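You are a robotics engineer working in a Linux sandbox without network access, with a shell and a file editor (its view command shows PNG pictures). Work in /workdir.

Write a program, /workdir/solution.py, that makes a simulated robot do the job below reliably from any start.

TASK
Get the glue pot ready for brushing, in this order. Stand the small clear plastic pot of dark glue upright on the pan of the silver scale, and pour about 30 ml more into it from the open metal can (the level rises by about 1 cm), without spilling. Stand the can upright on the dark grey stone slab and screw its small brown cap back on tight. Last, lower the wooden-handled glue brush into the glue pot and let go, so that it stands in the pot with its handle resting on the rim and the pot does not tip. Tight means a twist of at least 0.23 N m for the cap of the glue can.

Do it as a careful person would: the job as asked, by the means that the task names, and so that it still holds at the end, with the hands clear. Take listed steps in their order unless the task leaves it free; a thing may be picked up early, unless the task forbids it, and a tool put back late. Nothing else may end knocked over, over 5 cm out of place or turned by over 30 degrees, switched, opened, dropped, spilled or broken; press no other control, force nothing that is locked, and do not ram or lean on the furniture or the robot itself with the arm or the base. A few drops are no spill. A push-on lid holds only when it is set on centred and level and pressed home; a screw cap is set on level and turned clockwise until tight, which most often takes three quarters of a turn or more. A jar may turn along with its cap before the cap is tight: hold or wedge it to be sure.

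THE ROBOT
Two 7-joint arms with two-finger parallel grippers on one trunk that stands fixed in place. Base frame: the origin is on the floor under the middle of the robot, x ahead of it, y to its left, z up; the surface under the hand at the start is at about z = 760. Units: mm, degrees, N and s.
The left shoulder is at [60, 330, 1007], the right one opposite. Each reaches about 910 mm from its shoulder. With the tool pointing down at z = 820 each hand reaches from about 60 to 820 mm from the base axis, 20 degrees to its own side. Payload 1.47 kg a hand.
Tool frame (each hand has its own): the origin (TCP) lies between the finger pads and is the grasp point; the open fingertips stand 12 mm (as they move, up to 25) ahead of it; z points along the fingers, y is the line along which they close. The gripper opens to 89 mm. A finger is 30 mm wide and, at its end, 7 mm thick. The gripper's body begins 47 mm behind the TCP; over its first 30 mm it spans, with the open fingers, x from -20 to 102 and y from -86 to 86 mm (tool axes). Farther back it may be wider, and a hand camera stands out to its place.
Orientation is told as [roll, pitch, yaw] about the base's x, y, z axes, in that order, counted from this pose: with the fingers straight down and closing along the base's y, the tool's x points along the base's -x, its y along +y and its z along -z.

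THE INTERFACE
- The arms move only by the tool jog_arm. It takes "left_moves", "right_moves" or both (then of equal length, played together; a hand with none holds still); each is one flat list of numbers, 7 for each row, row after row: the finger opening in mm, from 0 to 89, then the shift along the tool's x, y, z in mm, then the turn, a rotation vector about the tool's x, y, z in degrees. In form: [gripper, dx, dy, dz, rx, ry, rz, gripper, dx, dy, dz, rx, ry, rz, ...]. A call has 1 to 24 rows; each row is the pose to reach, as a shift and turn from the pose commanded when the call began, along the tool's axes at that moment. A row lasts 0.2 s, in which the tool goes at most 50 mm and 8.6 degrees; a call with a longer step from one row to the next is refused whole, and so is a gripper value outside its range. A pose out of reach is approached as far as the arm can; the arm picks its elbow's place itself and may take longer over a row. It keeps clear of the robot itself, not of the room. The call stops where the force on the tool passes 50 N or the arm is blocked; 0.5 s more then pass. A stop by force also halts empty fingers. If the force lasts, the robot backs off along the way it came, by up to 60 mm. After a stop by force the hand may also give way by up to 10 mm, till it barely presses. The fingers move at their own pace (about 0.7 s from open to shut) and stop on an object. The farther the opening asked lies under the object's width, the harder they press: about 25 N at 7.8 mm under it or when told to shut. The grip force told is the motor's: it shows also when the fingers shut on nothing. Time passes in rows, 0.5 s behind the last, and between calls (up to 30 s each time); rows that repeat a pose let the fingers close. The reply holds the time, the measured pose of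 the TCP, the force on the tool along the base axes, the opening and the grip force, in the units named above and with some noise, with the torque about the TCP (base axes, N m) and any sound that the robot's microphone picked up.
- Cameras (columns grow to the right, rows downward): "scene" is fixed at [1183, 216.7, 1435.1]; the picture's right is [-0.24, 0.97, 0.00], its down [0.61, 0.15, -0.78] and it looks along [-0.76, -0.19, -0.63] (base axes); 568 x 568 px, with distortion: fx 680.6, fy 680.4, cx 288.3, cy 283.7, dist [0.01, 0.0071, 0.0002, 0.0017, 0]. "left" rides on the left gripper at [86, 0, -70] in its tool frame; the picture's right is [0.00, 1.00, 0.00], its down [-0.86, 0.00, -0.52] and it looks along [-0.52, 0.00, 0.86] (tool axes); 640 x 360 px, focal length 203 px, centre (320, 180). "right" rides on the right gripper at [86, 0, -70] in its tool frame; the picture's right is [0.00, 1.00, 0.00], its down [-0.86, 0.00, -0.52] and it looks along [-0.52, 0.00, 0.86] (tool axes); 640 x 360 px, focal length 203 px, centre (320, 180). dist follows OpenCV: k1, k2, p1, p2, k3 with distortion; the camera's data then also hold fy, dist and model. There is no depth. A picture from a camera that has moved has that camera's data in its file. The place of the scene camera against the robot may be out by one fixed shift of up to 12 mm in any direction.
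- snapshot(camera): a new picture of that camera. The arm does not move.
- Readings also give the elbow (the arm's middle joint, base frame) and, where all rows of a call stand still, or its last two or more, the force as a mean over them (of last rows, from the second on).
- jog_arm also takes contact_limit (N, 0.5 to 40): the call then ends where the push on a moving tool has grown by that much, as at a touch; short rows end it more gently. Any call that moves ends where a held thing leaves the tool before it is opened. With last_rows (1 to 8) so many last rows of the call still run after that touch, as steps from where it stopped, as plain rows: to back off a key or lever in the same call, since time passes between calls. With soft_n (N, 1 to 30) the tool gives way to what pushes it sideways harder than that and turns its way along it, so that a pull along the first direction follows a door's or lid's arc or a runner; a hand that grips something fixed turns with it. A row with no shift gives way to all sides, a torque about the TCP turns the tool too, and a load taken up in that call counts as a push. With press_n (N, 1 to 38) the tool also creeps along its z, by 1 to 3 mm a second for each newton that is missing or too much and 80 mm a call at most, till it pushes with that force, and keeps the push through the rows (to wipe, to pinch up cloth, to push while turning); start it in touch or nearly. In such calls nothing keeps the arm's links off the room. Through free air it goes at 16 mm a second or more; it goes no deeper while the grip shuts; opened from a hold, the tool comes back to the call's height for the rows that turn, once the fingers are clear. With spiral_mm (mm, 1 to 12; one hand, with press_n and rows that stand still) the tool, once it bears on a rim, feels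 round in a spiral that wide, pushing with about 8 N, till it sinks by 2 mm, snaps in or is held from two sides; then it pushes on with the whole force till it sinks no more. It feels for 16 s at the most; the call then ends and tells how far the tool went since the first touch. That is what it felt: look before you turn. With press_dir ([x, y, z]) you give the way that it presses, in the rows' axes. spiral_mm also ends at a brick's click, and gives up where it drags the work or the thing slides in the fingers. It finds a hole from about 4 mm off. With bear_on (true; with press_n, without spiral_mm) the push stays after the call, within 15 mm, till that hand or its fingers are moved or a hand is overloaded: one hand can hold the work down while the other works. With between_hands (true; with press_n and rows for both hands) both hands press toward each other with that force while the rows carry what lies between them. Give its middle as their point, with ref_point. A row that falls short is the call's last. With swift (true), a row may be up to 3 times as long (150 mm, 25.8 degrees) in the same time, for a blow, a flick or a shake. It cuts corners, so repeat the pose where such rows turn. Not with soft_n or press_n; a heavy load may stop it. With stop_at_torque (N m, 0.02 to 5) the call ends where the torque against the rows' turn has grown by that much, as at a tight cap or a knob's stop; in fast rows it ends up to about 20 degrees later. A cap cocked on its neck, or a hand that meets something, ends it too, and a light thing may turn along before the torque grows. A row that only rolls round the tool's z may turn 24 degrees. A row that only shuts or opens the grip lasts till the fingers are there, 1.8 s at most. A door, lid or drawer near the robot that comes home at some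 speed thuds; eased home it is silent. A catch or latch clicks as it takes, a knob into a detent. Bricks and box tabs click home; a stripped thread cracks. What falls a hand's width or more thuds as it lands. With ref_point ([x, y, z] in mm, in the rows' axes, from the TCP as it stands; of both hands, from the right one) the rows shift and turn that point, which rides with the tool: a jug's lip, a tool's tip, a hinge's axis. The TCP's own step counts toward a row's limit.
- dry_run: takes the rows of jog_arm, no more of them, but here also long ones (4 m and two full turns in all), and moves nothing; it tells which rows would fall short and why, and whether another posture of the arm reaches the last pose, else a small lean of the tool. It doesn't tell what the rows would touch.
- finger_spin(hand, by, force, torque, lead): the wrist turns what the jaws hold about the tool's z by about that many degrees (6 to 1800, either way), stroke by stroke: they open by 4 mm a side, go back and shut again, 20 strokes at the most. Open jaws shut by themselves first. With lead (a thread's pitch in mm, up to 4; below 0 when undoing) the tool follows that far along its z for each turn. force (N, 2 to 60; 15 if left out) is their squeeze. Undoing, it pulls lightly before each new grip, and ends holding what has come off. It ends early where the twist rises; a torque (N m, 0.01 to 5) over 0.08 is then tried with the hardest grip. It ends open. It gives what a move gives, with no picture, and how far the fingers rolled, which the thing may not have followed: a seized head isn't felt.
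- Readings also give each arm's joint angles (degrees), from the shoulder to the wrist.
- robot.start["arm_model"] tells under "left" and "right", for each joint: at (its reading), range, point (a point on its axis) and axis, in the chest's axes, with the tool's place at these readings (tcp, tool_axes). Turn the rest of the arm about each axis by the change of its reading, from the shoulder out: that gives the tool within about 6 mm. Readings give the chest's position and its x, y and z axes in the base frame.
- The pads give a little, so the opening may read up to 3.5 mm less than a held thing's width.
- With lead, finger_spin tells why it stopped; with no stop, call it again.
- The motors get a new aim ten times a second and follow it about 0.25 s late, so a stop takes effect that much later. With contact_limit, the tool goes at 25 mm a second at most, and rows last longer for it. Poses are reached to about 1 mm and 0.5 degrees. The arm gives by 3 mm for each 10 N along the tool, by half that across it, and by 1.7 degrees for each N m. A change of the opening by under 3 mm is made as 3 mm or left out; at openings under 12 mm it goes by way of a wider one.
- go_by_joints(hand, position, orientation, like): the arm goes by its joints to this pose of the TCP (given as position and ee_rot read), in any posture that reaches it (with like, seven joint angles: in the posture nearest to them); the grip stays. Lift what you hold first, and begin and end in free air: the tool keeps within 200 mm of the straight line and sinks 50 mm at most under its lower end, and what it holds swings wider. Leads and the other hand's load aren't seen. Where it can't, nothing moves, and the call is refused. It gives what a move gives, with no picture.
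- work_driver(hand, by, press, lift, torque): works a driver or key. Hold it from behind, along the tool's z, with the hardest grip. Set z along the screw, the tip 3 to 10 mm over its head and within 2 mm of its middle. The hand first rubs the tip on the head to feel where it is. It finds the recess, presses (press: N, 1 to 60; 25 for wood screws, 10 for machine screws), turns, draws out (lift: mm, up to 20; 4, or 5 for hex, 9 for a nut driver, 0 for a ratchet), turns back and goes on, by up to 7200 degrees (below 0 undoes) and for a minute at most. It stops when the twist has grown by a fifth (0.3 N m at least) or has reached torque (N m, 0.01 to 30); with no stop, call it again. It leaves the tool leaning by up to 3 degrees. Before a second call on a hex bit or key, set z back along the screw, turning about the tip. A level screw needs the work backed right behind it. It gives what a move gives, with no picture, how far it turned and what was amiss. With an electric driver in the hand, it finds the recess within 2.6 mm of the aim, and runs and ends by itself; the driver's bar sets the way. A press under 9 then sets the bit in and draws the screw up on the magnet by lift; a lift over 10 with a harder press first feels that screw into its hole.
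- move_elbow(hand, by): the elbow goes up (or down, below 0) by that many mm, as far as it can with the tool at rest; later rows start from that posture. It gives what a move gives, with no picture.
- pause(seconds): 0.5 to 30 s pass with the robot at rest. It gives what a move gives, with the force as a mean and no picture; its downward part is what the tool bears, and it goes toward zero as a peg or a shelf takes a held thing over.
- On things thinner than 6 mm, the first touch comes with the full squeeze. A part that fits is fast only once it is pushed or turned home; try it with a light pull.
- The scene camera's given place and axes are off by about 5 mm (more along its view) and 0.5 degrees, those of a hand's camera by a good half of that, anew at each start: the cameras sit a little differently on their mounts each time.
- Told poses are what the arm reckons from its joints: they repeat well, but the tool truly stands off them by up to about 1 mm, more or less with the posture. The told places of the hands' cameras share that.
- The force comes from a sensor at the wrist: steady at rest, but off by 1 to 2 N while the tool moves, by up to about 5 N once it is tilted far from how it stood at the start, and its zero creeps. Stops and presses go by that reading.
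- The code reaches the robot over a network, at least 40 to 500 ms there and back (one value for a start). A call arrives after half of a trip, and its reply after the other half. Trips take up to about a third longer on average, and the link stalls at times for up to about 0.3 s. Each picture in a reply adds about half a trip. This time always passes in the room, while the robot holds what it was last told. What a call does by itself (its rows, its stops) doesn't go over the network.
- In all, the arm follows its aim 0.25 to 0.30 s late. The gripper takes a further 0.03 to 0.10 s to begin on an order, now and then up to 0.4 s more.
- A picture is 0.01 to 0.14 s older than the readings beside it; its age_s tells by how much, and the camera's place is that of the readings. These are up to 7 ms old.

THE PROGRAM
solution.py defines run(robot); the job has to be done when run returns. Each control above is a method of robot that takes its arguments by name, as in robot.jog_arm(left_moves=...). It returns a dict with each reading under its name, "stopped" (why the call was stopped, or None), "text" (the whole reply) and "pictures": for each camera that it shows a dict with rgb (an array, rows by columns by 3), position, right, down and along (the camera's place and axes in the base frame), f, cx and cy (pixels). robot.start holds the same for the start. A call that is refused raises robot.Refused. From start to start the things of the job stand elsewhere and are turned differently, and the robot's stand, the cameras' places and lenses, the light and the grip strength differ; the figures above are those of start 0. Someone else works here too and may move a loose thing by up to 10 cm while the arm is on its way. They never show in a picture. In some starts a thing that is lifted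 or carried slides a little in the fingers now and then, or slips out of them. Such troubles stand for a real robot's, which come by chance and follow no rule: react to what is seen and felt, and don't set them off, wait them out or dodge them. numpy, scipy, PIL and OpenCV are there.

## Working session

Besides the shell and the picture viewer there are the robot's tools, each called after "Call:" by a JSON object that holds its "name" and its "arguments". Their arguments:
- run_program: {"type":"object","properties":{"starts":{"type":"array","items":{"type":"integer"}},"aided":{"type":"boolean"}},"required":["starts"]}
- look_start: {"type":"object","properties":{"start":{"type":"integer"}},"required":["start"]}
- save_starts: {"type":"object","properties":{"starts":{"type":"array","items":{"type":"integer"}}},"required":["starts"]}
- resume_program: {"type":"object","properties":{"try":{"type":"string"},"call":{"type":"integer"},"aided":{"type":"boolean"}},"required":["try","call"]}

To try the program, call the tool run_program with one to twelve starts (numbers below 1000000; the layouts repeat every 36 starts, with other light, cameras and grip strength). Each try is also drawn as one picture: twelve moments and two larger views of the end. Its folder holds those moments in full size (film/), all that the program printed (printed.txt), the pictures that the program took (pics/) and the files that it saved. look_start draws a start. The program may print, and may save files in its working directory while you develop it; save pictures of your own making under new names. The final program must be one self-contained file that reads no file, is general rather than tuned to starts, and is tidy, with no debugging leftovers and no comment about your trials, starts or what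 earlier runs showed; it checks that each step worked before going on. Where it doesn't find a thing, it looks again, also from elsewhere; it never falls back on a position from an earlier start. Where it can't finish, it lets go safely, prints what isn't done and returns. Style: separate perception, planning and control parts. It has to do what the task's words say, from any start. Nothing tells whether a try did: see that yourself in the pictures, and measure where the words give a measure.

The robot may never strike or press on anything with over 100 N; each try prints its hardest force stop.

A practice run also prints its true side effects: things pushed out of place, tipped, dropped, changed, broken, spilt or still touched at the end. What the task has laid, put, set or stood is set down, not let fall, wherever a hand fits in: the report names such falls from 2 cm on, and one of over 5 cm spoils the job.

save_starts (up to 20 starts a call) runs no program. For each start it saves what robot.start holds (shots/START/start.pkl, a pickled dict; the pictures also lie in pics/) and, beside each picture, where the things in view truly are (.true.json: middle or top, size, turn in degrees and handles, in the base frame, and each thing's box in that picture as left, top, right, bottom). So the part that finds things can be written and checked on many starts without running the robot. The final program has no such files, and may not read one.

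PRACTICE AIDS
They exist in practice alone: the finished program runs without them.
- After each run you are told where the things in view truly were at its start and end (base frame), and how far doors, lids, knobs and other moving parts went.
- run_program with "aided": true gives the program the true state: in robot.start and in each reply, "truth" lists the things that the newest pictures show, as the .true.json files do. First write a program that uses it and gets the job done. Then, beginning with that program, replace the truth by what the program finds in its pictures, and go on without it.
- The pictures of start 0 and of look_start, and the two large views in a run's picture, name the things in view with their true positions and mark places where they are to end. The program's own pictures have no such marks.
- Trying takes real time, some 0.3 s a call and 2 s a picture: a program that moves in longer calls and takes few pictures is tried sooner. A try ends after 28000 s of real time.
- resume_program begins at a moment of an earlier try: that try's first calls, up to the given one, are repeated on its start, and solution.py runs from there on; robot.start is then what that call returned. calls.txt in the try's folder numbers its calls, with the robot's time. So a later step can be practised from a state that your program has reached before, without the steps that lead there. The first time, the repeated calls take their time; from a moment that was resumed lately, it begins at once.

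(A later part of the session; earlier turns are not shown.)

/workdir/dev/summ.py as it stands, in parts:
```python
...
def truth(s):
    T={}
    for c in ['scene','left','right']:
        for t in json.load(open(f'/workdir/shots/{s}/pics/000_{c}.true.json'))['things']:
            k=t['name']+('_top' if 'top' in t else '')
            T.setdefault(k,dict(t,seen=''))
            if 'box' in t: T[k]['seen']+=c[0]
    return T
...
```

View /workdir/view/scenes0.png

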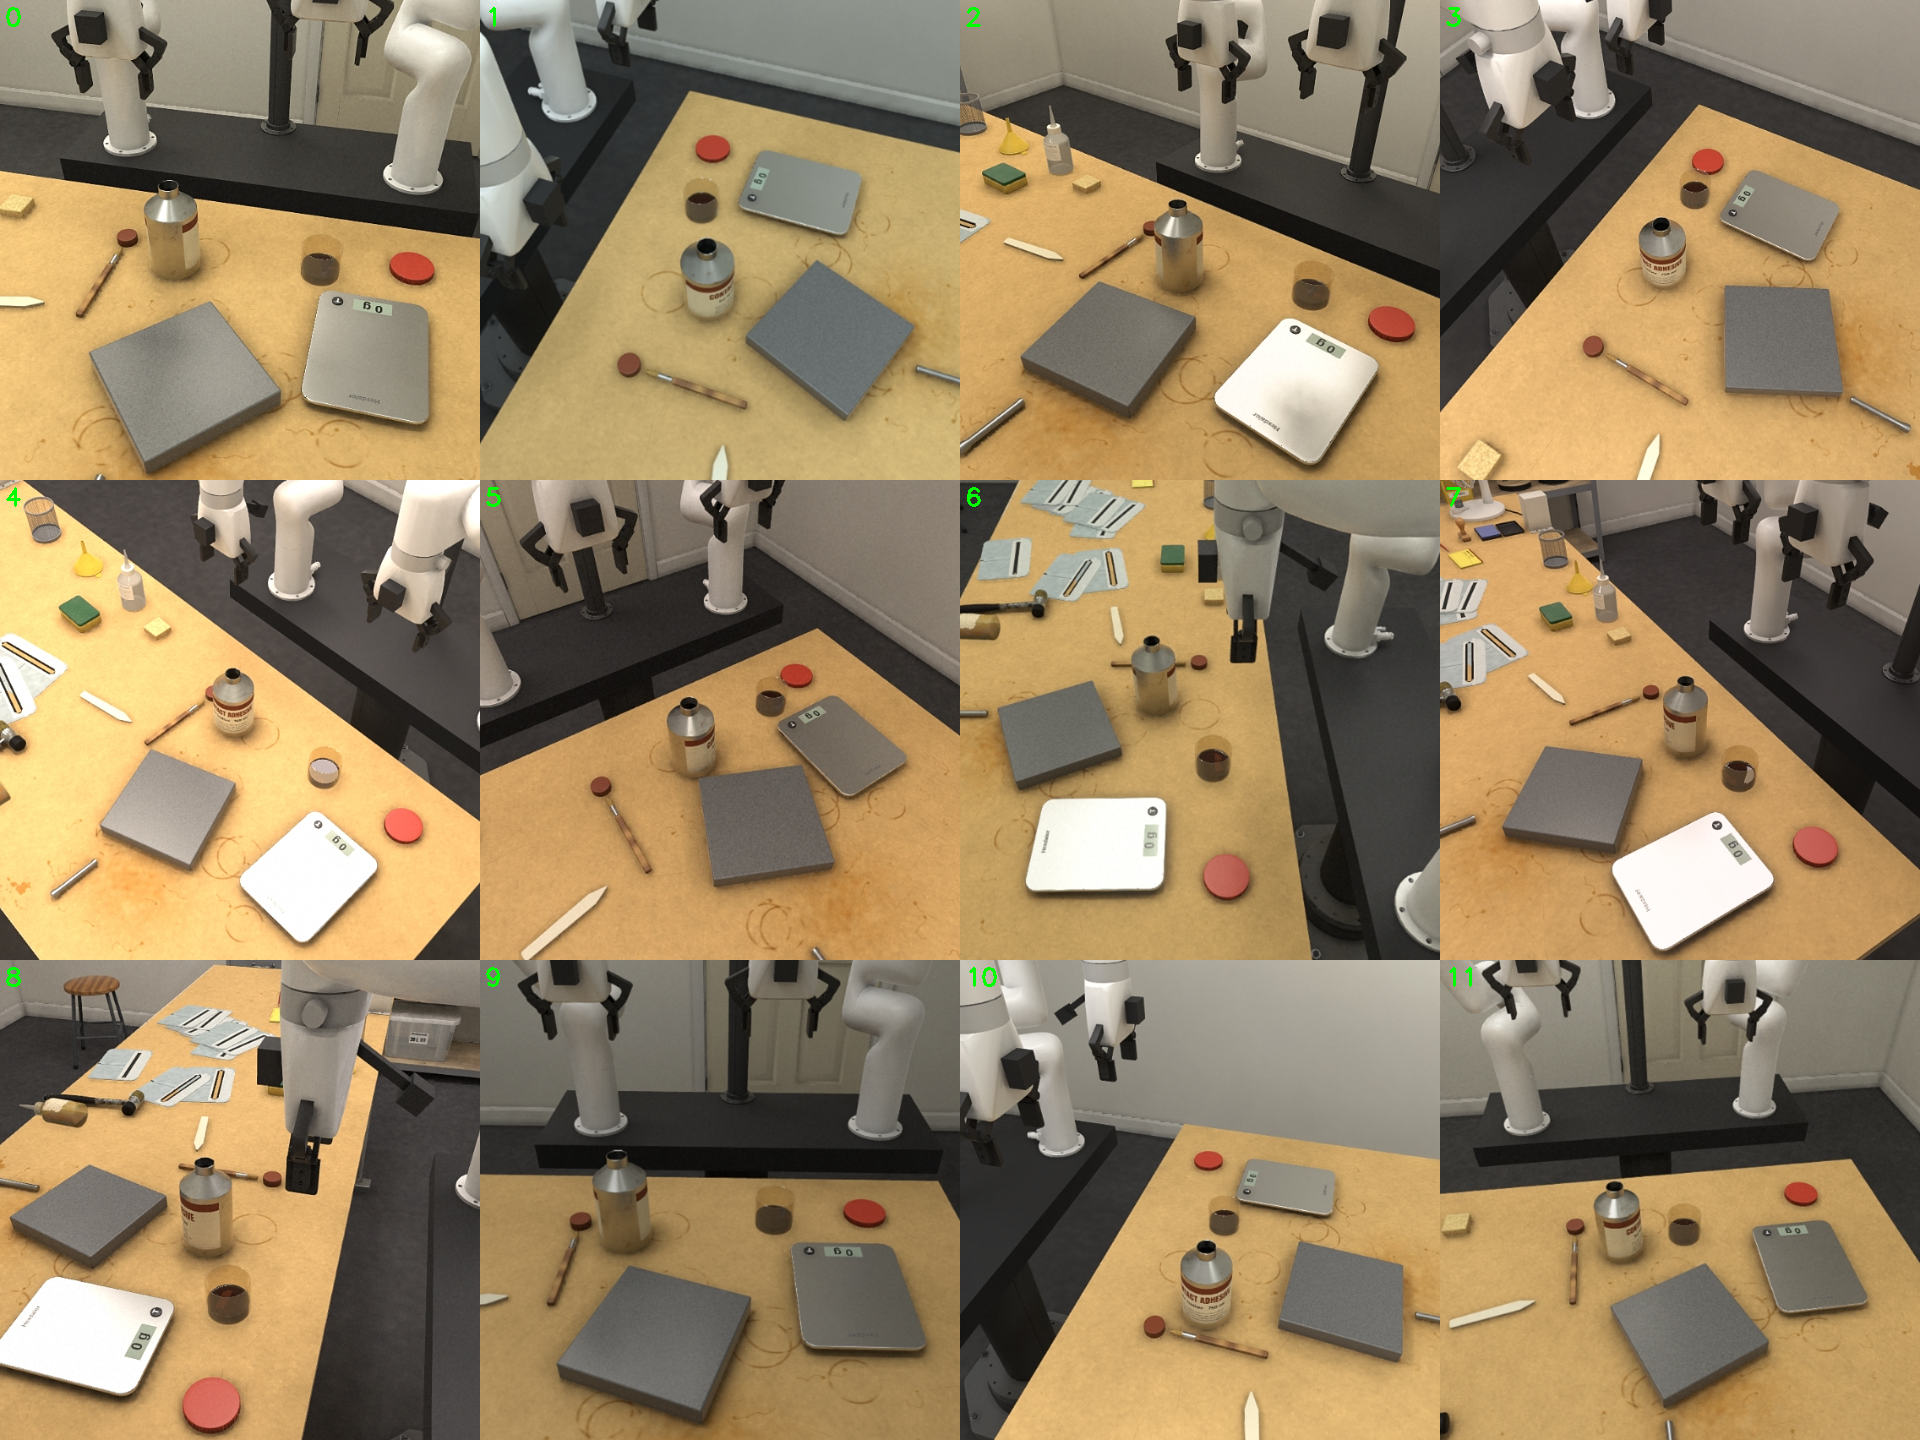

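```bash
cd /workdir; python3 - <<'E'
import pickle,numpy as np,cv2,json,sys
sys.path.insert(0,'dev')
from summ import truth
for s in range(36):
    T=truth(s); t=T['granite slab_top']; print(s,t['top'],t['yaw'], 'rel pan', np.array(t['top'][:2])-np.array(T['glue scale pan_top']['top'][:2]), 'can rel',np.array(T['refill can of glue']['centre'][:2])-np.array(T['glue scale pan_top']['top'][:2]), 'pot rel',np.array(T['glue pot']['centre'][:2])-np.array(T['glue scale pan_top']['top'][:2]))
rows=[]
for name in ['refill can of glue','glue pot','cap of the glue can','glue brush']:
    ims=[]
    for s in [0,2,8,9,15,18]:
        d=pickle.load(open(f'/workdir/shots/{s}/start.pkl','rb'))
        t=[t for t in json.load(open(f'shots/{s}/pics/000_scene.true.json'))['things'] if t['name']==name and 'box' in t][0]
        l,tp,r,b=t['box']; cx,cy=(l+r)/2,(tp+b)/2; h=max(r-l,b-tp)/2+8
        M=np.array([[160/h,0,160-cx*160/h],[0,160/h,160-cy*160/h]])
        ims.append(cv2.warpAffine(d['pictures']['scene']['rgb'][:,:,::-1].copy(),M,(320,320),flags=cv2.INTER_CUBIC))
    rows.append(np.hstack(ims))
cv2.imwrite('view/crops.png',np.vstack(rows))
E
```

```text
0 [711.0, 21.0, 789.0] 45.0 rel pan [  93. -249.] can rel [-147. -342.] pot rel [-181.  -93.]
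1 [774.0, -73.0, 789.0] 158.0 rel pan [ 106. -293.] can rel [-109. -291.] pot rel [-191. -106.]
2 [714.0, -55.0, 789.0] 100.0 rel pan [  96. -275.] can rel [-105. -302.] pot rel [-204.  -80.]
3 [768.0, -46.0, 789.0] -152.0 rel pan [ 100. -266.] can rel [-161. -245.] pot rel [-202.  -48.]
4 [746.0, -19.0, 789.0] 21.0 rel pan [  78. -289.] can rel [-167. -360.] pot rel [-204. -129.]
5 [710.0, -22.0, 789.0] 156.0 rel pan [  42. -242.] can rel [-148. -269.] pot rel [-184.  -50.]
6 [711.0, -23.0, 789.0] 113.0 rel pan [  93. -243.] can rel [ -98. -337.] pot rel [-212. -158.]
7 [745.0, -26.0, 789.0] 139.0 rel pan [  77. -246.] can rel [-171. -270.] pot rel [-207. -133.]
8 [776.0, -31.0, 789.0] -17.0 rel pan [ 108. -251.] can rel [-122. -246.] pot rel [-201. -105.]
9 [743.0, -108.0, 789.0] 161.0 rel pan [  75. -278.] can rel [-152. -363.] pot rel [-196. -107.]
10 [843.0, -29.0, 789.0] -93.0 rel pan [ 125. -299.] can rel [-111. -387.] pot rel [-132. -164.]
11 [816.0, 19.0, 789.0] 112.0 rel pan [  98. -251.] can rel [-118. -355.] pot rel [-137. -223.]
12 [848.0, 78.0, 789.0] 11.0 rel pan [ 280. -142.] can rel [ -94. -336.] pot rel [-125. -197.]
13 [859.0, -1.0, 789.0] 92.0 rel pan [ 241. -171.] can rel [-106. -237.] pot rel [-208. -135.]
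14 [827.0, 11.0, 789.0] 89.0 rel pan [ 109. -259.] can rel [-131. -237.] pot rel [-187.  -43.]
15 [697.0, -103.0, 789.0] 0.0 rel pan [  29. -323.] can rel [-165. -221.] pot rel [-192.  -66.]
16 [682.0, -77.0, 789.0] 91.0 rel pan [  14. -247.] can rel [-148. -320.] pot rel [-190.  -48.]
17 [686.0, -77.0, 789.0] 102.0 rel pan [  68. -297.] can rel [-130. -256.] pot rel [-207.  -52.]
18 [651.0, 39.0, 789.0] -100.0 rel pan [  33. -231.] can rel [-143. -268.] pot rel [-163. -151.]
19 [908.0, 77.0, 789.0] -9.0 rel pan [ 240. -143.] can rel [ -99. -332.] pot rel [-186. -203.]
20 [715.0, -75.0, 789.0] -86.0 rel pan [  47. -245.] can rel [-148. -320.] pot rel [-170. -186.]
21 [779.0, -9.0, 789.0] 20.0 rel pan [ 111. -229.] can rel [ -98. -315.] pot rel [-117. -142.]
22 [699.0, -14.0, 789.0] -156.0 rel pan [  81. -234.] can rel [-122. -291.] pot rel [-195. -164.]
23 [769.0, -135.0, 789.0] -87.0 rel pan [ 101. -305.] can rel [-163. -229.] pot rel [-188. -102.]
24 [829.0, 113.0, 789.0] 173.0 rel pan [ 261. -107.] can rel [ -68. -253.] pot rel [-209.  -98.]
25 [744.0, -10.0, 789.0] -88.0 rel pan [  76. -230.] can rel [-111. -324.] pot rel [-212. -165.]
26 [766.0, 14.0, 789.0] -3.0 rel pan [  48. -206.] can rel [-148. -320.] pot rel [-173. -172.]
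27 [777.0, -122.0, 789.0] 107.0 rel pan [  59. -292.] can rel [-142. -287.] pot rel [-201. -163.]
28 [784.0, -78.0, 789.0] -90.0 rel pan [ 116. -298.] can rel [-129. -319.] pot rel [-169. -189.]
29 [777.0, -56.0, 789.0] 103.0 rel pan [ 109. -276.] can rel [ -97. -333.] pot rel [-198. -205.]
30 [712.0, -19.0, 789.0] -136.0 rel pan [  94. -239.] can rel [-130. -265.] pot rel [-205.  -72.]
31 [717.0, -59.0, 789.0] 108.0 rel pan [  99. -279.] can rel [-134. -246.] pot rel [-212.  -73.]
32 [823.0, -3.0, 789.0] 172.0 rel pan [ 105. -223.] can rel [-129. -269.] pot rel [-152. -139.]
33 [734.0, -128.0, 789.0] -175.0 rel pan [  66. -298.] can rel [-170. -254.] pot rel [-204.  -54.]
34 [768.0, -23.0, 789.0] -72.0 rel pan [  50. -243.] can rel [-159. -308.] pot rel [-201. -185.]
35 [677.0, 34.0, 789.0] 97.0 rel pan [  59. -236.] can rel [-151. -292.] pot rel [-204. -110.]
```

View /workdir/view/crops.png

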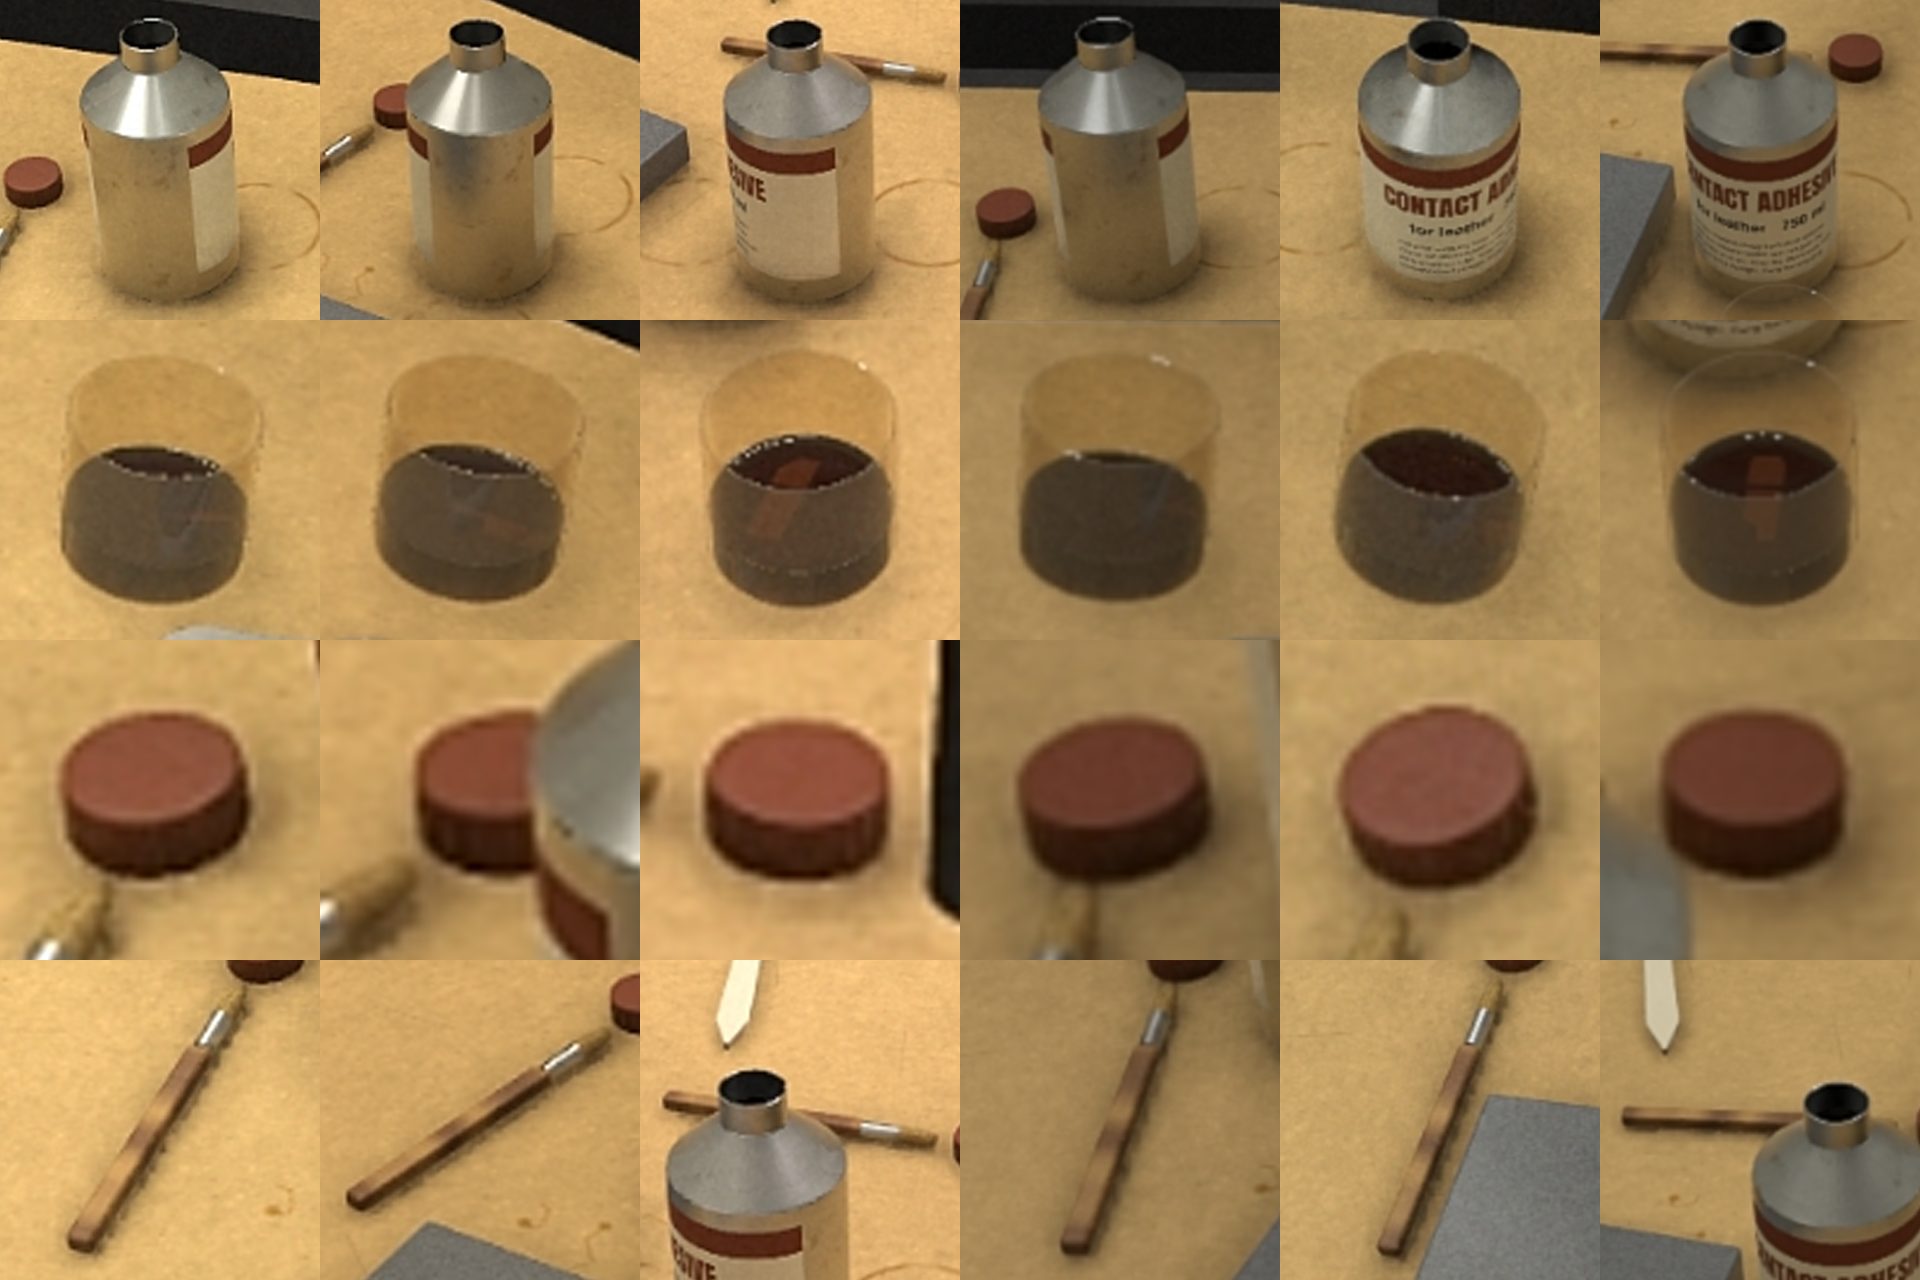

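```bash
cd /workdir; cat > dev/base.py <<'E'
import numpy as np, cv2, pickle, json
from scipy.spatial.transform import Rotation as Rot
R0=np.diag([-1.,1.,-1.])
def rot_of(rpy): return Rot.from_euler('xyz',rpy,degrees=True).as_matrix()@R0
def rpy_of(R): return Rot.from_matrix(R@R0).as_euler('xyz',degrees=True)
def rv(axis,deg):
    a=np.array(axis,float); return Rot.from_rotvec(a/np.linalg.norm(a)*np.radians(deg)).as_matrix()
def tool(az,tilt,roll=0):
    "tilt from straight down toward azimuth az; camera on the upper side when roll=0"
    return rv([0,0,1],az)@rv([0,1,0],-tilt)@R0@rv([0,0,1],180+roll)
class Kin:
    def __init__(s,m,chest):
        s.q0=np.array(m['at']); s.rng=np.array(m['range']); s.P=np.array(m['point'])+chest; s.A=np.array(m['axis']); s.A/=np.linalg.norm(s.A,axis=1)[:,None]
        s.tcp=np.array(m['tcp'])+chest; s.R=np.array(m['tool_axes']).T
    def fk(s,q):
        R=np.eye(3); t=np.zeros(3); P=[];A=[]
        for i in range(7):
            P.append(R@s.P[i]+t); A.append(R@s.A[i])
            r=Rot.from_rotvec(s.A[i]*np.radians(q[i]-s.q0[i])).as_matrix()
            t=t+R@(s.P[i]-r@s.P[i]); R=R@r
        return R@s.tcp+t,R@s.R,np.array(P),np.array(A)
    def ik(s,p,R,q,it=60):
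        q=np.array(q,float)
        for k in range(it):
            pp,RR,P,A=s.fk(q)
            e=np.r_[p-pp,200*Rot.from_matrix(R@RR.T).as_rotvec()]
            if np.linalg.norm(e)<0.3: break
            J=np.vstack([np.cross(A,pp-P).T,200*A.T])
            dq=np.degrees(J.T@np.linalg.solve(J@J.T+100*np.eye(6),e))
            dq*=min(1,15/np.abs(dq).max())
            q=np.clip(q+dq,s.rng[:,0],s.rng[:,1])
        return q,np.linalg.norm(e)
E
python3 - <<'E'
import sys; sys.path.insert(0,'/workdir/dev')
from base import *
np.set_printoptions(precision=1,suppress=True,linewidth=150)
for s in [0,1,2,9]:
    d=pickle.load(open(f'/workdir/shots/{s}/start.pkl','rb'))
    print(d['left_joint angles'],d['right_joint angles'])
d=pickle.load(open(f'/workdir/shots/0/start.pkl','rb'))
for h in ['left','right']:
    k=Kin(d['arm_model'][h],np.array(d['chest position']))
    p,R,P,A=k.fk(np.zeros(7)); print(h,p,R,P,A,sep='\n')
    print(rot_of(d[h+'_ee_rot']))
print(tool(0,90),tool(0,0))
E
```

```text
[46.5, -23.1, -11.5, 113.5, -4.5, 89.1, -144.0] [72.3, -17.1, -40.6, 112.9, -11.3, 80.6, -145.2]
[55.4, -24.9, -18.4, 117.7, -7.7, 86.3, -140.9] [76.4, -37.8, -43.6, 123.0, -25.1, 86.7, -139.1]
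[48.1, -18.3, -11.1, 110.0, -3.5, 88.0, -142.2] [56.3, -23.2, -18.9, 120.5, -7.4, 81.7, -140.1]
[43.8, -10.2, -3.7, 108.2, -0.7, 82.0, -139.7] [74.6, -42.6, -41.4, 123.2, -26.6, 91.2, -139.0]
left
[ -41.2  329.9 1889.3]
[[-1. -0.  0.]
 [ 0. -1. -0.]
 [ 0. -0.  1.]]
[[  59.8  329.9 1007. ]
 [  59.8  329.9 1007. ]
 [  59.8  329.9 1300. ]
 [ 112.3  329.9 1300. ]
 [  34.8  329.9 1642.4]
 [  34.8  329.9 1642.4]
 [ -41.2  329.9 1739.5]]
[[ 0.  0. -1.]
 [ 0.  1.  0.]
 [-0.  0. -1.]
 [ 0.  1.  0.]
 [-0.  0. -1.]
 [ 0.  1.  0.]
 [-0.  0. -1.]]
[[-1.  0.  0.]
 [ 0.  1.  0.]
 [ 0.  0. -1.]]
right
[ -41.  -330.1 1889.3]
[[-1.  0.  0.]
 [-0. -1. -0.]
 [ 0. -0.  1.]]
[[  59.8 -330.1 1007. ]
 [  59.8 -330.1 1007. ]
 [  59.8 -330.1 1300. ]
 [ 112.3 -330.1 1299.9]
 [  34.8 -330.1 1642.5]
 [  34.8 -330.1 1642.5]
 [ -41.1 -330.1 1739.5]]
[[ 0.  0.  1.]
 [-0.  1.  0.]
 [ 0.  0.  1.]
 [ 0.  1.  0.]
 [ 0.  0.  1.]
 [-0.  1.  0.]
 [ 0. -0.  1.]]
[[-1. -0. -0.]
 [-0.  1. -0.]
 [ 0. -0. -1.]]
[[ 0.  0.  1.]
 [ 0. -1.  0.]
 [ 1.  0. -0.]] [[ 1.  0.  0.]
 [ 0. -1.  0.]
 [ 0.  0. -1.]]
```

```bash
cd /workdir; cat > dev/ctl.py <<'E'
from base import *
import time
class Bot:
    def __init__(s,robot):
        s.r=robot; s.last=dict(robot.start); s.grip={h:89. if robot.start[h+'_finger_gap']>85 else max(0,robot.start[h+'_finger_gap']-9) for h in('left','right')}
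        s.truth={}; s.upd(robot.start)
    def upd(s,o):
        s.last.update(o); s.o=o
        for t in o.get('truth',[]) if isinstance(o.get('truth',[]),list) else o['truth'].get('things',[]):
            s.truth[t['name']+('_top' if 'top' in t else '')]=t
        return o
    def pose(s,h): return np.array(s.last[h+'_position']),rot_of(s.last[h+'_ee_rot'])
    def move(s,h,p=None,R=None,grip=None,step=40,turn=8,hold=0,**kw):
        for _ in range(12):
            p0,Ra=s.pose(h); pt=p0 if p is None else np.array(p,float); Rt=Ra if R is None else R
            if grip is not None: s.grip[h]=grip
            d=Ra.T@(pt-p0); w=Rot.from_matrix(Ra.T@Rt).as_rotvec(degrees=True)
            n=max(1,int(np.ceil(max(np.linalg.norm(d)/step,np.linalg.norm(w)/turn))))
            rows=[]
            for i in range(min(n+hold,24)):
                f=min(1,(i+1)/n); rows+=[s.grip[h],*(d*f),*(w*f)]
            o=s.upd(s.r.jog_arm(**{h+'_moves':[float(x) for x in rows]},**kw))
            if o['stopped'] or n<=24: break
        pp,RR=s.pose(h)
        print(h,'at',pp,'err',np.round(pp-pt,1),round(np.degrees(Rot.from_matrix(RR.T@Rt).magnitude()),1),'q',s.last[h+'_joint angles'],'F',s.last[h+'_contact_force'],'T',s.last[h+'_ft_torque'],'gap',s.last[h+'_finger_gap'],o['stopped'])
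        return o
    def snap(s,c,name=None):
        o=s.upd(s.r.snapshot(camera=c)); pic=o['pictures'][c]
        if name: pickle.dump(dict(pic=pic,last={k:v for k,v in s.last.items() if k!='pictures'},truth=dict(s.truth)),open(name+'.pkl','wb'))
        return pic
E
cat > solution.py <<'E'
import sys,os
sys.path.insert(0,'/workdir/dev')
from ctl import *
def run(robot):
    print(os.getcwd(), [m for m in dir(robot) if not m.startswith('_')])
    print(robot.start.get('truth'))
    b=Bot(robot)
    o=b.move('left',[400,250,1100],tool(0,0,180))
    print(o['text'],o.keys(),o['pictures'].keys())
    o=b.upd(robot.go_by_joints(hand='left',position=[520,100,1050],orientation=list(rpy_of(tool(-30,90)))))
    print(o['text'])
    print(robot.dry_run(left_moves=[89,0,0,600,0,0,0])['text'])
    b.snap('scene','a0'); b.snap('left','a1')
    b.move('right',[480,-160,1050],rv([1,0,0],60)@tool(0,0,180))
    b.snap('right','a2'); b.snap('scene','a3')
    b.move('left',[520,100,1050],tool(0,90)); b.snap('right','a4'); b.snap('scene','a5')
    b.move('left',[520,100,1050],tool(0,90,90)); b.snap('right','a6'); b.snap('scene','a7')
    b.move('left',grip=37,hold=3); b.snap('right','a8'); b.snap('left','a9')
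    b.move('left',grip=0,hold=3); b.snap('right','a10'); b.snap('left','a11')
E
```

```text
(no output)
```

Call:
{"name": "run_program", "arguments": {"starts": [0], "aided": true}}

```text
start 0: the program ran to its end; ended at 23 s after 20 calls; force stops 0; side effects: none; picture: runs/003_start0/film.png
truly, at the start (base frame, mm): glue pot middle [437.0, 177.0, 791.0], turned -174.0 degrees; glue scale pan top [618.0, 270.0, 778.0], turned -90.0 degrees; refill can of glue middle [471.0, -72.0, 843.0], turned -92.0 degrees; granite slab top [711.0, 21.0, 789.0], turned 45.0 degrees; glue brush middle [545.0, -180.0, 765.0], turned 90.0 degrees; glue pot top [437.0, 177.0, 764.0], turned -174.0 degrees; cap of the glue can middle [430.0, -180.0, 767.0], turned 90.0 degrees; glue scale tare button middle [514.0, 215.0, 779.0], slid to -0.0 (shut 0.0, open 2.0); lid of the glue pot middle [390.0, 330.0, 766.0], turned 90.0 degrees; blunt bone folder middle [630.0, -321.0, 763.0], turned 102.0 degrees; crepe rubber block middle [390.0, -430.0, 769.0], turned 90.0 degrees; granite slab middle [711.0, 21.0, 775.0], turned 45.0 degrees; glue scale middle [600.0, 270.0, 769.0], turned -90.0 degrees; nozzle cap of the new glue bottle middle [370.0, -550.0, 898.0], turned 90.0 degrees
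truly, at the end (base frame, mm): glue pot middle [437.0, 177.0, 791.0], turned -174.0 degrees; glue scale pan top [618.0, 270.0, 778.0], turned -90.0 degrees; refill can of glue middle [471.0, -72.0, 843.0], turned -92.0 degrees; granite slab top [711.0, 21.0, 789.0], turned 45.0 degrees; glue brush middle [545.0, -180.0, 765.0], turned 90.0 degrees; glue pot top [437.0, 177.0, 764.0], turned -174.0 degrees; cap of the glue can middle [430.0, -180.0, 767.0], turned 90.0 degrees; glue scale tare button middle [514.0, 215.0, 779.0], slid to -0.0 (shut 0.0, open 2.0); glue scale middle [600.0, 270.0, 769.0], turned -90.0 degrees; granite slab middle [711.0, 21.0, 775.0], turned 45.0 degrees; blunt bone folder middle [630.0, -321.0, 763.0], turned 102.0 degrees; lid of the glue pot middle [390.0, 330.0, 766.0], turned 90.0 degrees; crepe rubber block middle [390.0, -430.0, 769.0], turned 90.0 degrees
truly, parts that move: glue scale tare button slides from 0 (shut) to 2 (open) mm: -0 at the start, -0 to -0 on the way, -0 at the end
low a turn about the tool's z of: [20.0, -360.0]
chest position: [-0.2, -0.1, 1007.0]
chest axes: [[1.0, 0.0, 0.0], [0.0, 1.0, 0.0], [0.0, 0.0, 1.0]] dict_keys(['stopped', 'text', 't', 'left_position', 'left_ee_rot', 'left_contact_force', 'left_ft_torque', 'left_finger_gap', 'left_gripper_force', 'left_joint angles', 'left_elbow', 'right_position', 'right_ee_rot', 'right_contact_force', 'right_ft_torque', 'right_finger_gap', 'right_gripper_force', 'right_joint angles', 'right_elbow', "left joints allow a turn about the tool's z of", 'chest position', 'chest axes', 'truth', 'pictures']) dict_keys([])
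t: 5.6
left_position: [520.1, 100.3, 1049.7]
left_ee_rot: [86.7, 90.0, -123.1]
left_contact_force: [1.9, -1.4, -0.1]
left_ft_torque: [-0.04, 0.0, 0.02]
left_finger_gap: 88.8
left_gripper_force: 0.0
left_joint angles: [131.3, -68.4, -87.3, 154.4, 7.1, -75.3, -70.9]
left_elbow: [278.9, 499.2, 1116.9]
right_position: [436.4, -156.0, 1070.0]
right_ee_rot: [-0.1, 0.1, 0.0]
right_contact_force: [0.0, 0.0, 0.2]
right_ft_torque: [0.0, -0.01, 0.0]
right_finger_gap: 88.8
right_gripper_force: 0.0
right_joint angles: [72.3, -17.1, -40.6, 112.9, -11.3, 80.6, -145.2]
right_elbow: [77.9, -385.9, 1299.0]
chest position: [-0.2, -0.1, 1007.0]
chest axes: [[1.0, 0.0, 0.0], [0.0, 1.0, 0.0], [0.0, 0.0, 1.0]]
left hand would fall short: row 1 (row 1: joint 1 at its end (1 is at the shoulder); short by 289.0 mm and 0.0 degrees; no clear posture reaches the last pose from here)
right at [ 479.4 -160.1 1049.6] err [-0.6 -0.1 -0.4] 0.2 q [89.5, -56.7, -74.0, 131.5, 4.6, 48.2, -167.4] F [-0.1, -0.2, 1.0] T [-0.13, 0.0, -0.02] gap 88.8 None
left at [ 520.3   99.4 1049.8] err [ 0.3 -0.6 -0.2] 0.4 q [175.2, -33.0, -120.5, 138.8, 42.5, -94.8, -35.2] F [1.0, -0.9, -0.2] T [-0.02, -0.02, 0.1] gap 88.8 None
left at [ 519.8  100.3 1050.4] err [-0.2  0.3  0.4] 0.3 q [175.7, -32.1, -120.8, 138.8, 43.9, -94.0, -125.0] F [0.9, -0.7, -0.3] T [-0.04, -0.03, 0.08] gap 88.8 None
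left at [ 519.7  100.3 1050.4] err [-0.1  0.   0. ] 0.0 q [175.7, -32.1, -120.8, 138.8, 43.8, -94.0, -125.0] F [1.0, -0.7, -0.2] T [-0.03, 0.0, 0.08] gap 37.4 None
left at [ 519.7  100.2 1050.4] err [ 0.  -0.1  0. ] 0.0 q [175.7, -32.1, -120.8, 138.8, 43.8, -94.0, -125.0] F [1.1, -0.7, -0.4] T [-0.03, -0.03, 0.08] gap 0.0 None
```

```bash
cd /workdir; ls runs/003_start0 runs/003_start0/*/; cat runs/003_start0/calls.txt | cut -c1-200; head -c 7000 runs/003_start0/printed.txt | tail -c 4500; head -c 600 runs/003_start0/printed.txt
```

```text
runs/003_start0:
a0.pkl
a1.pkl
a10.pkl
a11.pkl
a2.pkl
a3.pkl
a4.pkl
a5.pkl
a6.pkl
a7.pkl
a8.pkl
a9.pkl
calls.txt
film
film.png
pics
printed.txt
solution.py

runs/003_start0/film/:
00_0s.png
01_6s.png
02_6s.png
03_6s.png
04_10s.png
05_10s.png
06_12s.png
07_12s.png
08_17s.png
09_22s.png
10_22s.png
11_23s.png

runs/003_start0/pics/:
000_left.json
000_left.png
000_right.json
000_right.png
000_scene.json
000_scene.png
005_scene.json
005_scene.png
006_left.json
006_left.png
008_right.json
008_right.png
009_scene.json
009_scene.png
011_right.json
011_right.png
012_scene.json
012_scene.png
014_right.json
014_right.png
015_scene.json
015_scene.png
017_right.json
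017_right.png
018_left.json
018_left.png
021_right.json
021_right.png
022_left.json
022_left.png
1 1.4 s jog_arm
2 5.6 s go_by_joints
3 5.9 s dry_run
4 6.2 s snapshot
5 6.6 s snapshot
6 9.3 s jog_arm
7 9.5 s snapshot
8 9.9 s snapshot
9 11.8 s jog_arm
10 12.0 s snapshot
11 12.5 s snapshot
12 15.9 s jog_arm
13 16.2 s snapshot
14 16.6 s snapshot
15 18.8 s jog_arm
16 19.1 s snapshot
17 19.5 s snapshot
18 21.6 s jog_arm
19 21.9 s snapshot
20 22.3 s snapshot
, {'name': 'cap of the glue can', 'centre': [430.0, -180.0, 767.0], 'size': [37.0, 37.0, 15.0], 'yaw': 90.0, 'tilt': 0, 'foot_top_z': [760.0, 775.0]}, {'name': 'glue scale tare button', 'centre': [514.0, 215.0, 779.0], 'handles': [[514.0, 215.0, 781.0]], 'moves': 'slides', 'axis': [0.0, 0.0, -1.0], 'now': -0.0, 'shut_open': [0.0, 2.0]}, {'name': 'lid of the glue pot', 'centre': [390.0, 330.0, 766.0], 'size': [74.0, 74.0, 12.0], 'yaw': 90.0, 'tilt': 0, 'foot_top_z': [760.0, 772.0]}, {'name': 'blunt bone folder', 'centre': [630.0, -321.0, 763.0], 'size': [149.0, 22.0, 7.0], 'yaw': 102.0, 'tilt': 0, 'foot_top_z': [760.0, 767.0]}, {'name': 'crepe rubber block', 'centre': [390.0, -430.0, 769.0], 'size': [50.0, 50.0, 18.0], 'yaw': 90.0, 'tilt': 0, 'foot_top_z': [760.0, 778.0]}, {'name': 'granite slab', 'centre': [711.0, 21.0, 775.0], 'size': [200.0, 200.0, 30.0], 'yaw': 45.0, 'tilt': 0, 'foot_top_z': [760.0, 790.0]}, {'name': 'glue scale', 'centre': [600.0, 270.0, 769.0], 'size': [170.0, 220.0, 18.0], 'yaw': -90.0, 'tilt': 0, 'foot_top_z': [760.0, 778.0]}, {'name': 'nozzle cap of the new glue bottle', 'centre': [370.0, -550.0, 898.0], 'size': [32.0, 31.0, 67.0], 'yaw': 90.0, 'tilt': 0, 'foot_top_z': [864.0, 931.0]}]
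left at [ 399.8  250.4 1099.8] err [-0.2  0.4 -0.2] 0.2 q [41.6, -27.0, -21.3, 118.7, -9.4, 86.6, -157.2] F [-0.2, 0.5, 0.0] T [-0.09, -0.05, 0.01] gap 88.8 None
t: 1.4
left_position: [399.8, 250.4, 1099.8]
left_ee_rot: [-0.1, 0.0, -0.2]
left_contact_force: [-0.2, 0.5, 0.0]
left_ft_torque: [-0.09, -0.05, 0.01]
left_finger_gap: 88.8
left_gripper_force: 0.1
left_joint angles: [41.6, -27.0, -21.3, 118.7, -9.4, 86.6, -157.2]
left_elbow: [6.0, 403.9, 1290.0]
right_position: [436.3, -156.0, 1070.0]
right_ee_rot: [-0.1, 0.1, 0.0]
right_contact_force: [0.1, 0.0, 0.1]
right_ft_torque: [-0.01, 0.0, -0.01]
right_finger_gap: 88.8
right_gripper_force: 0.0
right_joint angles: [72.3, -17.1, -40.6, 112.9, -11.3, 80.6, -145.2]
right_elbow: [77.9, -385.9, 1299.0]
left joints allow a turn about the tool's z of: [20.0, -360.0]
chest position: [-0.2, -0.1, 1007.0]
chest axes: [[1.0, 0.0, 0.0], [0.0, 1.0, 0.0], [0.0, 0.0, 1.0]] dict_keys(['stopped', 'text', 't', 'left_position', 'left_ee_rot', 'left_contact_force', 'left_ft_torque', 'left_finger_gap', 'left_gripper_force', 'left_joint angles', 'left_elbow', 'right_position', 'right_ee_rot', 'right_contact_force', 'right_ft_torque', 'right_finger_gap', 'right_gripper_force', 'right_joint angles', 'right_elbow', "left joints allow a turn about the tool's z of", 'chest position', 'chest axes', 'truth', 'pictures']) dict_keys([])
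t: 5.6
left_position: [520.1, 100.3, 1049.7]
left_ee_rot: [86.7, 90.0, -123.1]
left_contact_force: [1.9, -1.4, -0.1]
left_ft_torque: [-0.04, 0.0, 0.02]
left_finger_gap: 88.8
left_gripper_force: 0.0
left_joint angles: [131.3, -68.4, -87.3, 154.4, 7.1, -75.3, -70.9]
left_elbow: [278.9, 499.2, 1116.9]
right_position: [436.4, -156.0, 1070.0]
right_ee_rot: [-0.1, 0.1, 0.0]
right_contact_force: [0.0, 0.0, 0.2]
right_ft_torque: [0.0, -0.01, 0.0]
right_finger_gap: 88.8
right_gripper_force: 0.0
right_joint angles: [72.3, -17.1, -40.6, 112.9, -11.3, 80.6, -145.2]
right_elbow: [77.9, -385.9, 1299.0]
chest position: [-0.2, -0.1, 1007.0]
chest axes: [[1.0, 0.0, 0.0], [0.0, 1.0, 0.0], [0.0, 0.0, 1.0]]
left hand would fall short: row 1 (row 1: joint 1 at its end (1 is at the shoulder); short by 289.0 mm and 0.0 degrees; no clear posture reaches the last pose from here)
right at [ 479.4 -160.1 1049.6] err [-0.6 -0.1 -0.4] 0.2 q [89.5, -56.7, -74.0, 131.5, 4.6, 48.2, -167.4] F [-0.1, -0.2, 1.0] T [-0.13, 0.0, -0.02] gap 88.8 None
left at [ 520.3   99.4 1049.8] err [ 0.3 -0.6 -0.2] 0.4 q [175.2, -33.0, -120.5, 138.8, 42.5, -94.8, -35.2] F [1.0, -0.9, -0.2] T [-0.02, -0.02, 0.1] gap 88.8 None
left at [ 519.8  100.3 1050.4] err [-0.2  0.3  0.4] 0.3 q [175.7, -32.1, -120.8, 138.8, 43.9, -94.0, -125.0] F [0.9, -0.7, -0.3] T [-0.04, -0.03, 0.08] gap 88.8 None
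left at [ 519.7  100.3 1050.4] err [-0.1  0.   0. ] 0.0 q [175.7, -32.1, -120.8, 138.8, 43.8, -94.0, -125.0] F [1.0, -0.7, -0.2] T [-0.03, 0.0, 0.08] gap 37.4 None
left at [ 519.7  100.2 1050.4] err [ 0.  -0.1  0. ] 0.0 q [175.7, -32.1, -120.8, 138.8, 43.8, -94.0, -125.0] F [1.1, -0.7, -0.4] T [-0.03, -0.03, 0.08] gap 0.0 None
/workdir/runs/003_start0 ['Refused', 'start']
[{'name': 'glue pot', 'centre': [437.0, 177.0, 791.0], 'size': [68.0, 68.0, 62.0], 'yaw': -174.0, 'tilt': 0, 'foot_top_z': [760.0, 822.0]}, {'name': 'glue scale pan', 'top': [618.0, 270.0, 778.0], 'size': [146.0, 140.0], 'yaw': -90.0}, {'name': 'refill can of glue', 'centre': [471.0, -72.0, 843.0], 'size': [86.0, 86.0, 166.0], 'yaw': -92.0, 'tilt': 0, 'foot_top_z': [760.0, 926.0]}, {'name': 'granite slab', 'top': [711.0, 21.0, 789.0], 'size': [180.0, 180.0], 'yaw': 45.0}, {'name': 'glue brush', 'centre': [545.0, -180.0, 765.0], 'size': [12.0, 11.0,
```

View /workdir/runs/003_start0/film.png

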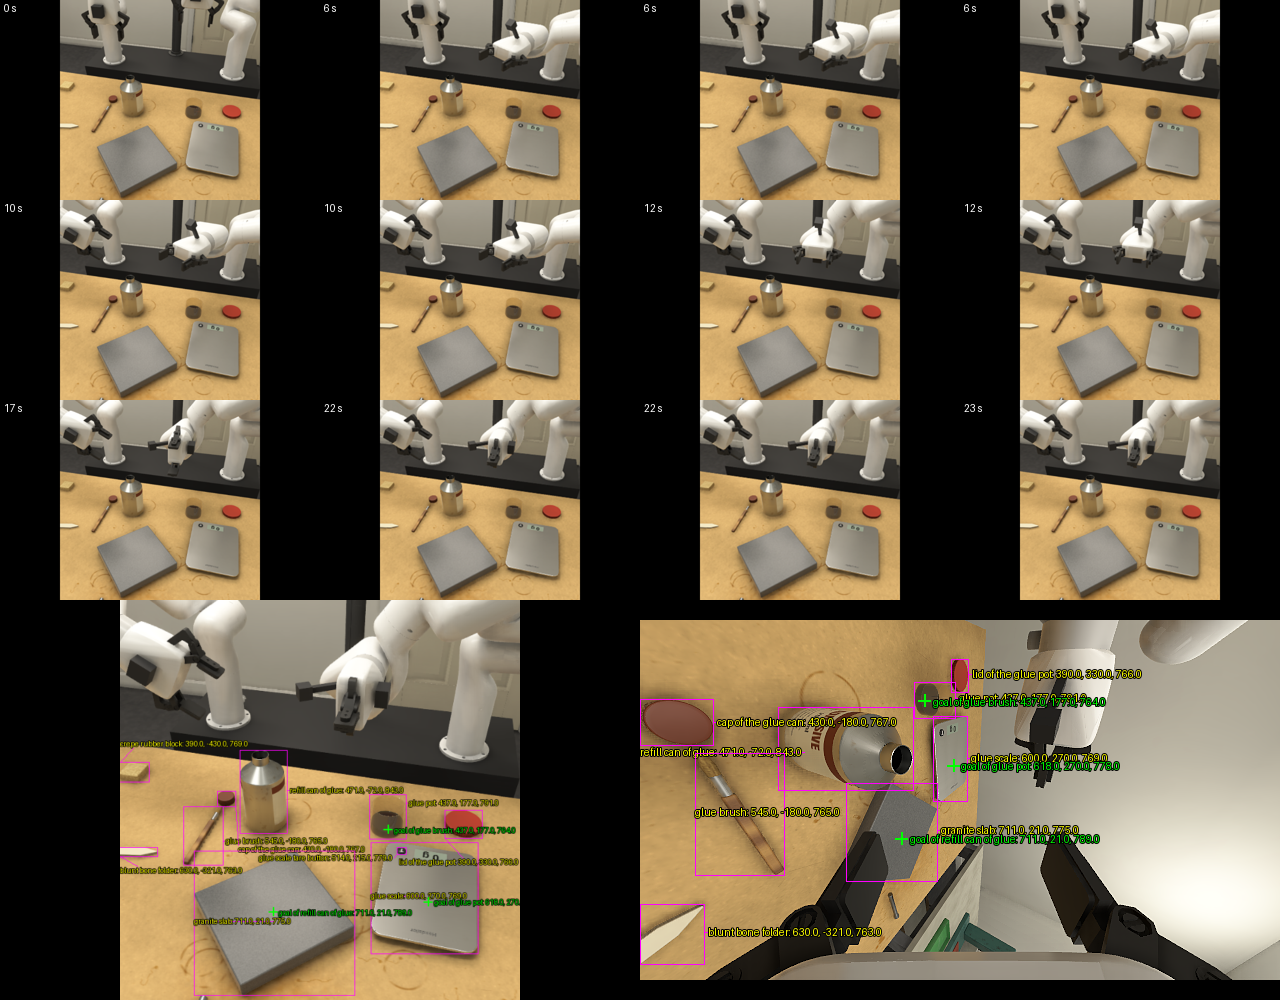

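```bash
cd /workdir; cat >> dev/base.py <<'E'
def proj(pic,X):
    X=np.asarray(X,float); d=X-pic['position']; z=d@pic['along']; x=d@pic['right']/z; y=d@pic['down']/z
    if 'dist' in pic and pic['dist'] is not None:
        k1,k2,p1,p2,k3=pic['dist']; r2=x*x+y*y; g=1+k1*r2+k2*r2*r2+k3*r2**3
        x,y=x*g+2*p1*x*y+p2*(r2+2*x*x),y*g+p1*(r2+2*y*y)+2*p2*x*y
    return np.stack([pic['f']*x+pic['cx'],pic.get('fy',pic['f'])*y+pic['cy']],-1)
def planeview(pic,o,u,v,ur,vr,sc=3,grid=20):
    U,V=np.meshgrid(np.arange(ur[0],ur[1],1/sc),np.arange(vr[0],vr[1],1/sc))
    m=proj(pic,np.array(o)+U[...,None]*np.array(u)+V[...,None]*np.array(v)).astype(np.float32)
    im=cv2.remap(pic['rgb'][:,:,::-1].copy(),m[...,0],m[...,1],cv2.INTER_CUBIC)
    if grid:
        ov=im.copy()
        for a in range(int(np.ceil(ur[0]/grid))*grid,int(ur[1]),grid):
            x=int((a-ur[0])*sc); cv2.line(ov,(x,0),(x,im.shape[0]),(0,255,0),1); cv2.putText(im,str(a),(x+1,10),0,0.35,(0,0,255),1); cv2.putText(ov,str(a),(x+1,10),0,0.35,(0,0,255),1)
        for a in range(int(np.ceil(vr[0]/grid))*grid,int(vr[1]),grid):
            y=int((a-vr[0])*sc); cv2.line(ov,(0,y),(im.shape[1],y),(0,255,0),1); cv2.putText(im,str(a),(1,y-2),0,0.35,(0,0,255),1); cv2.putText(ov,str(a),(1,y-2),0,0.35,(0,0,255),1)
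        im=cv2.addWeighted(im,0.7,ov,0.3,0)
    return im
def L(p): return pickle.load(open(p,'rb'))
E
python3 - <<'E'
import sys; sys.path.insert(0,'/workdir/dev')
from base import *
ims=[]
for n,ax in [('a4',0),('a6',1),('a8',1),('a10',1)]:
    d=L(f'runs/003_start0/{n}.pkl'); p=np.array(d['last']['left_position']); R=rot_of(d['last']['left_ee_rot'])
    print(n,R.T@(d['pic']['position']-p))
    im=planeview(d['pic'],p,R[:,2],-R[:,ax],(-260,40),(-130,100))
    ims.append((255*(im/255.)**0.6).astype(np.uint8))
cv2.imwrite('view/g.png',np.vstack([np.hstack(ims[:2]),np.hstack(ims[2:])]))
E
```

```text
a4 [  35.85936635  321.81525015 -126.10436399]
a6 [ 321.51637023  -34.19215594 -128.04300116]
a8 [ 321.51671929  -34.1925044  -127.94300238]
a10 [ 321.41672006  -34.19268015 -127.94265392]
```

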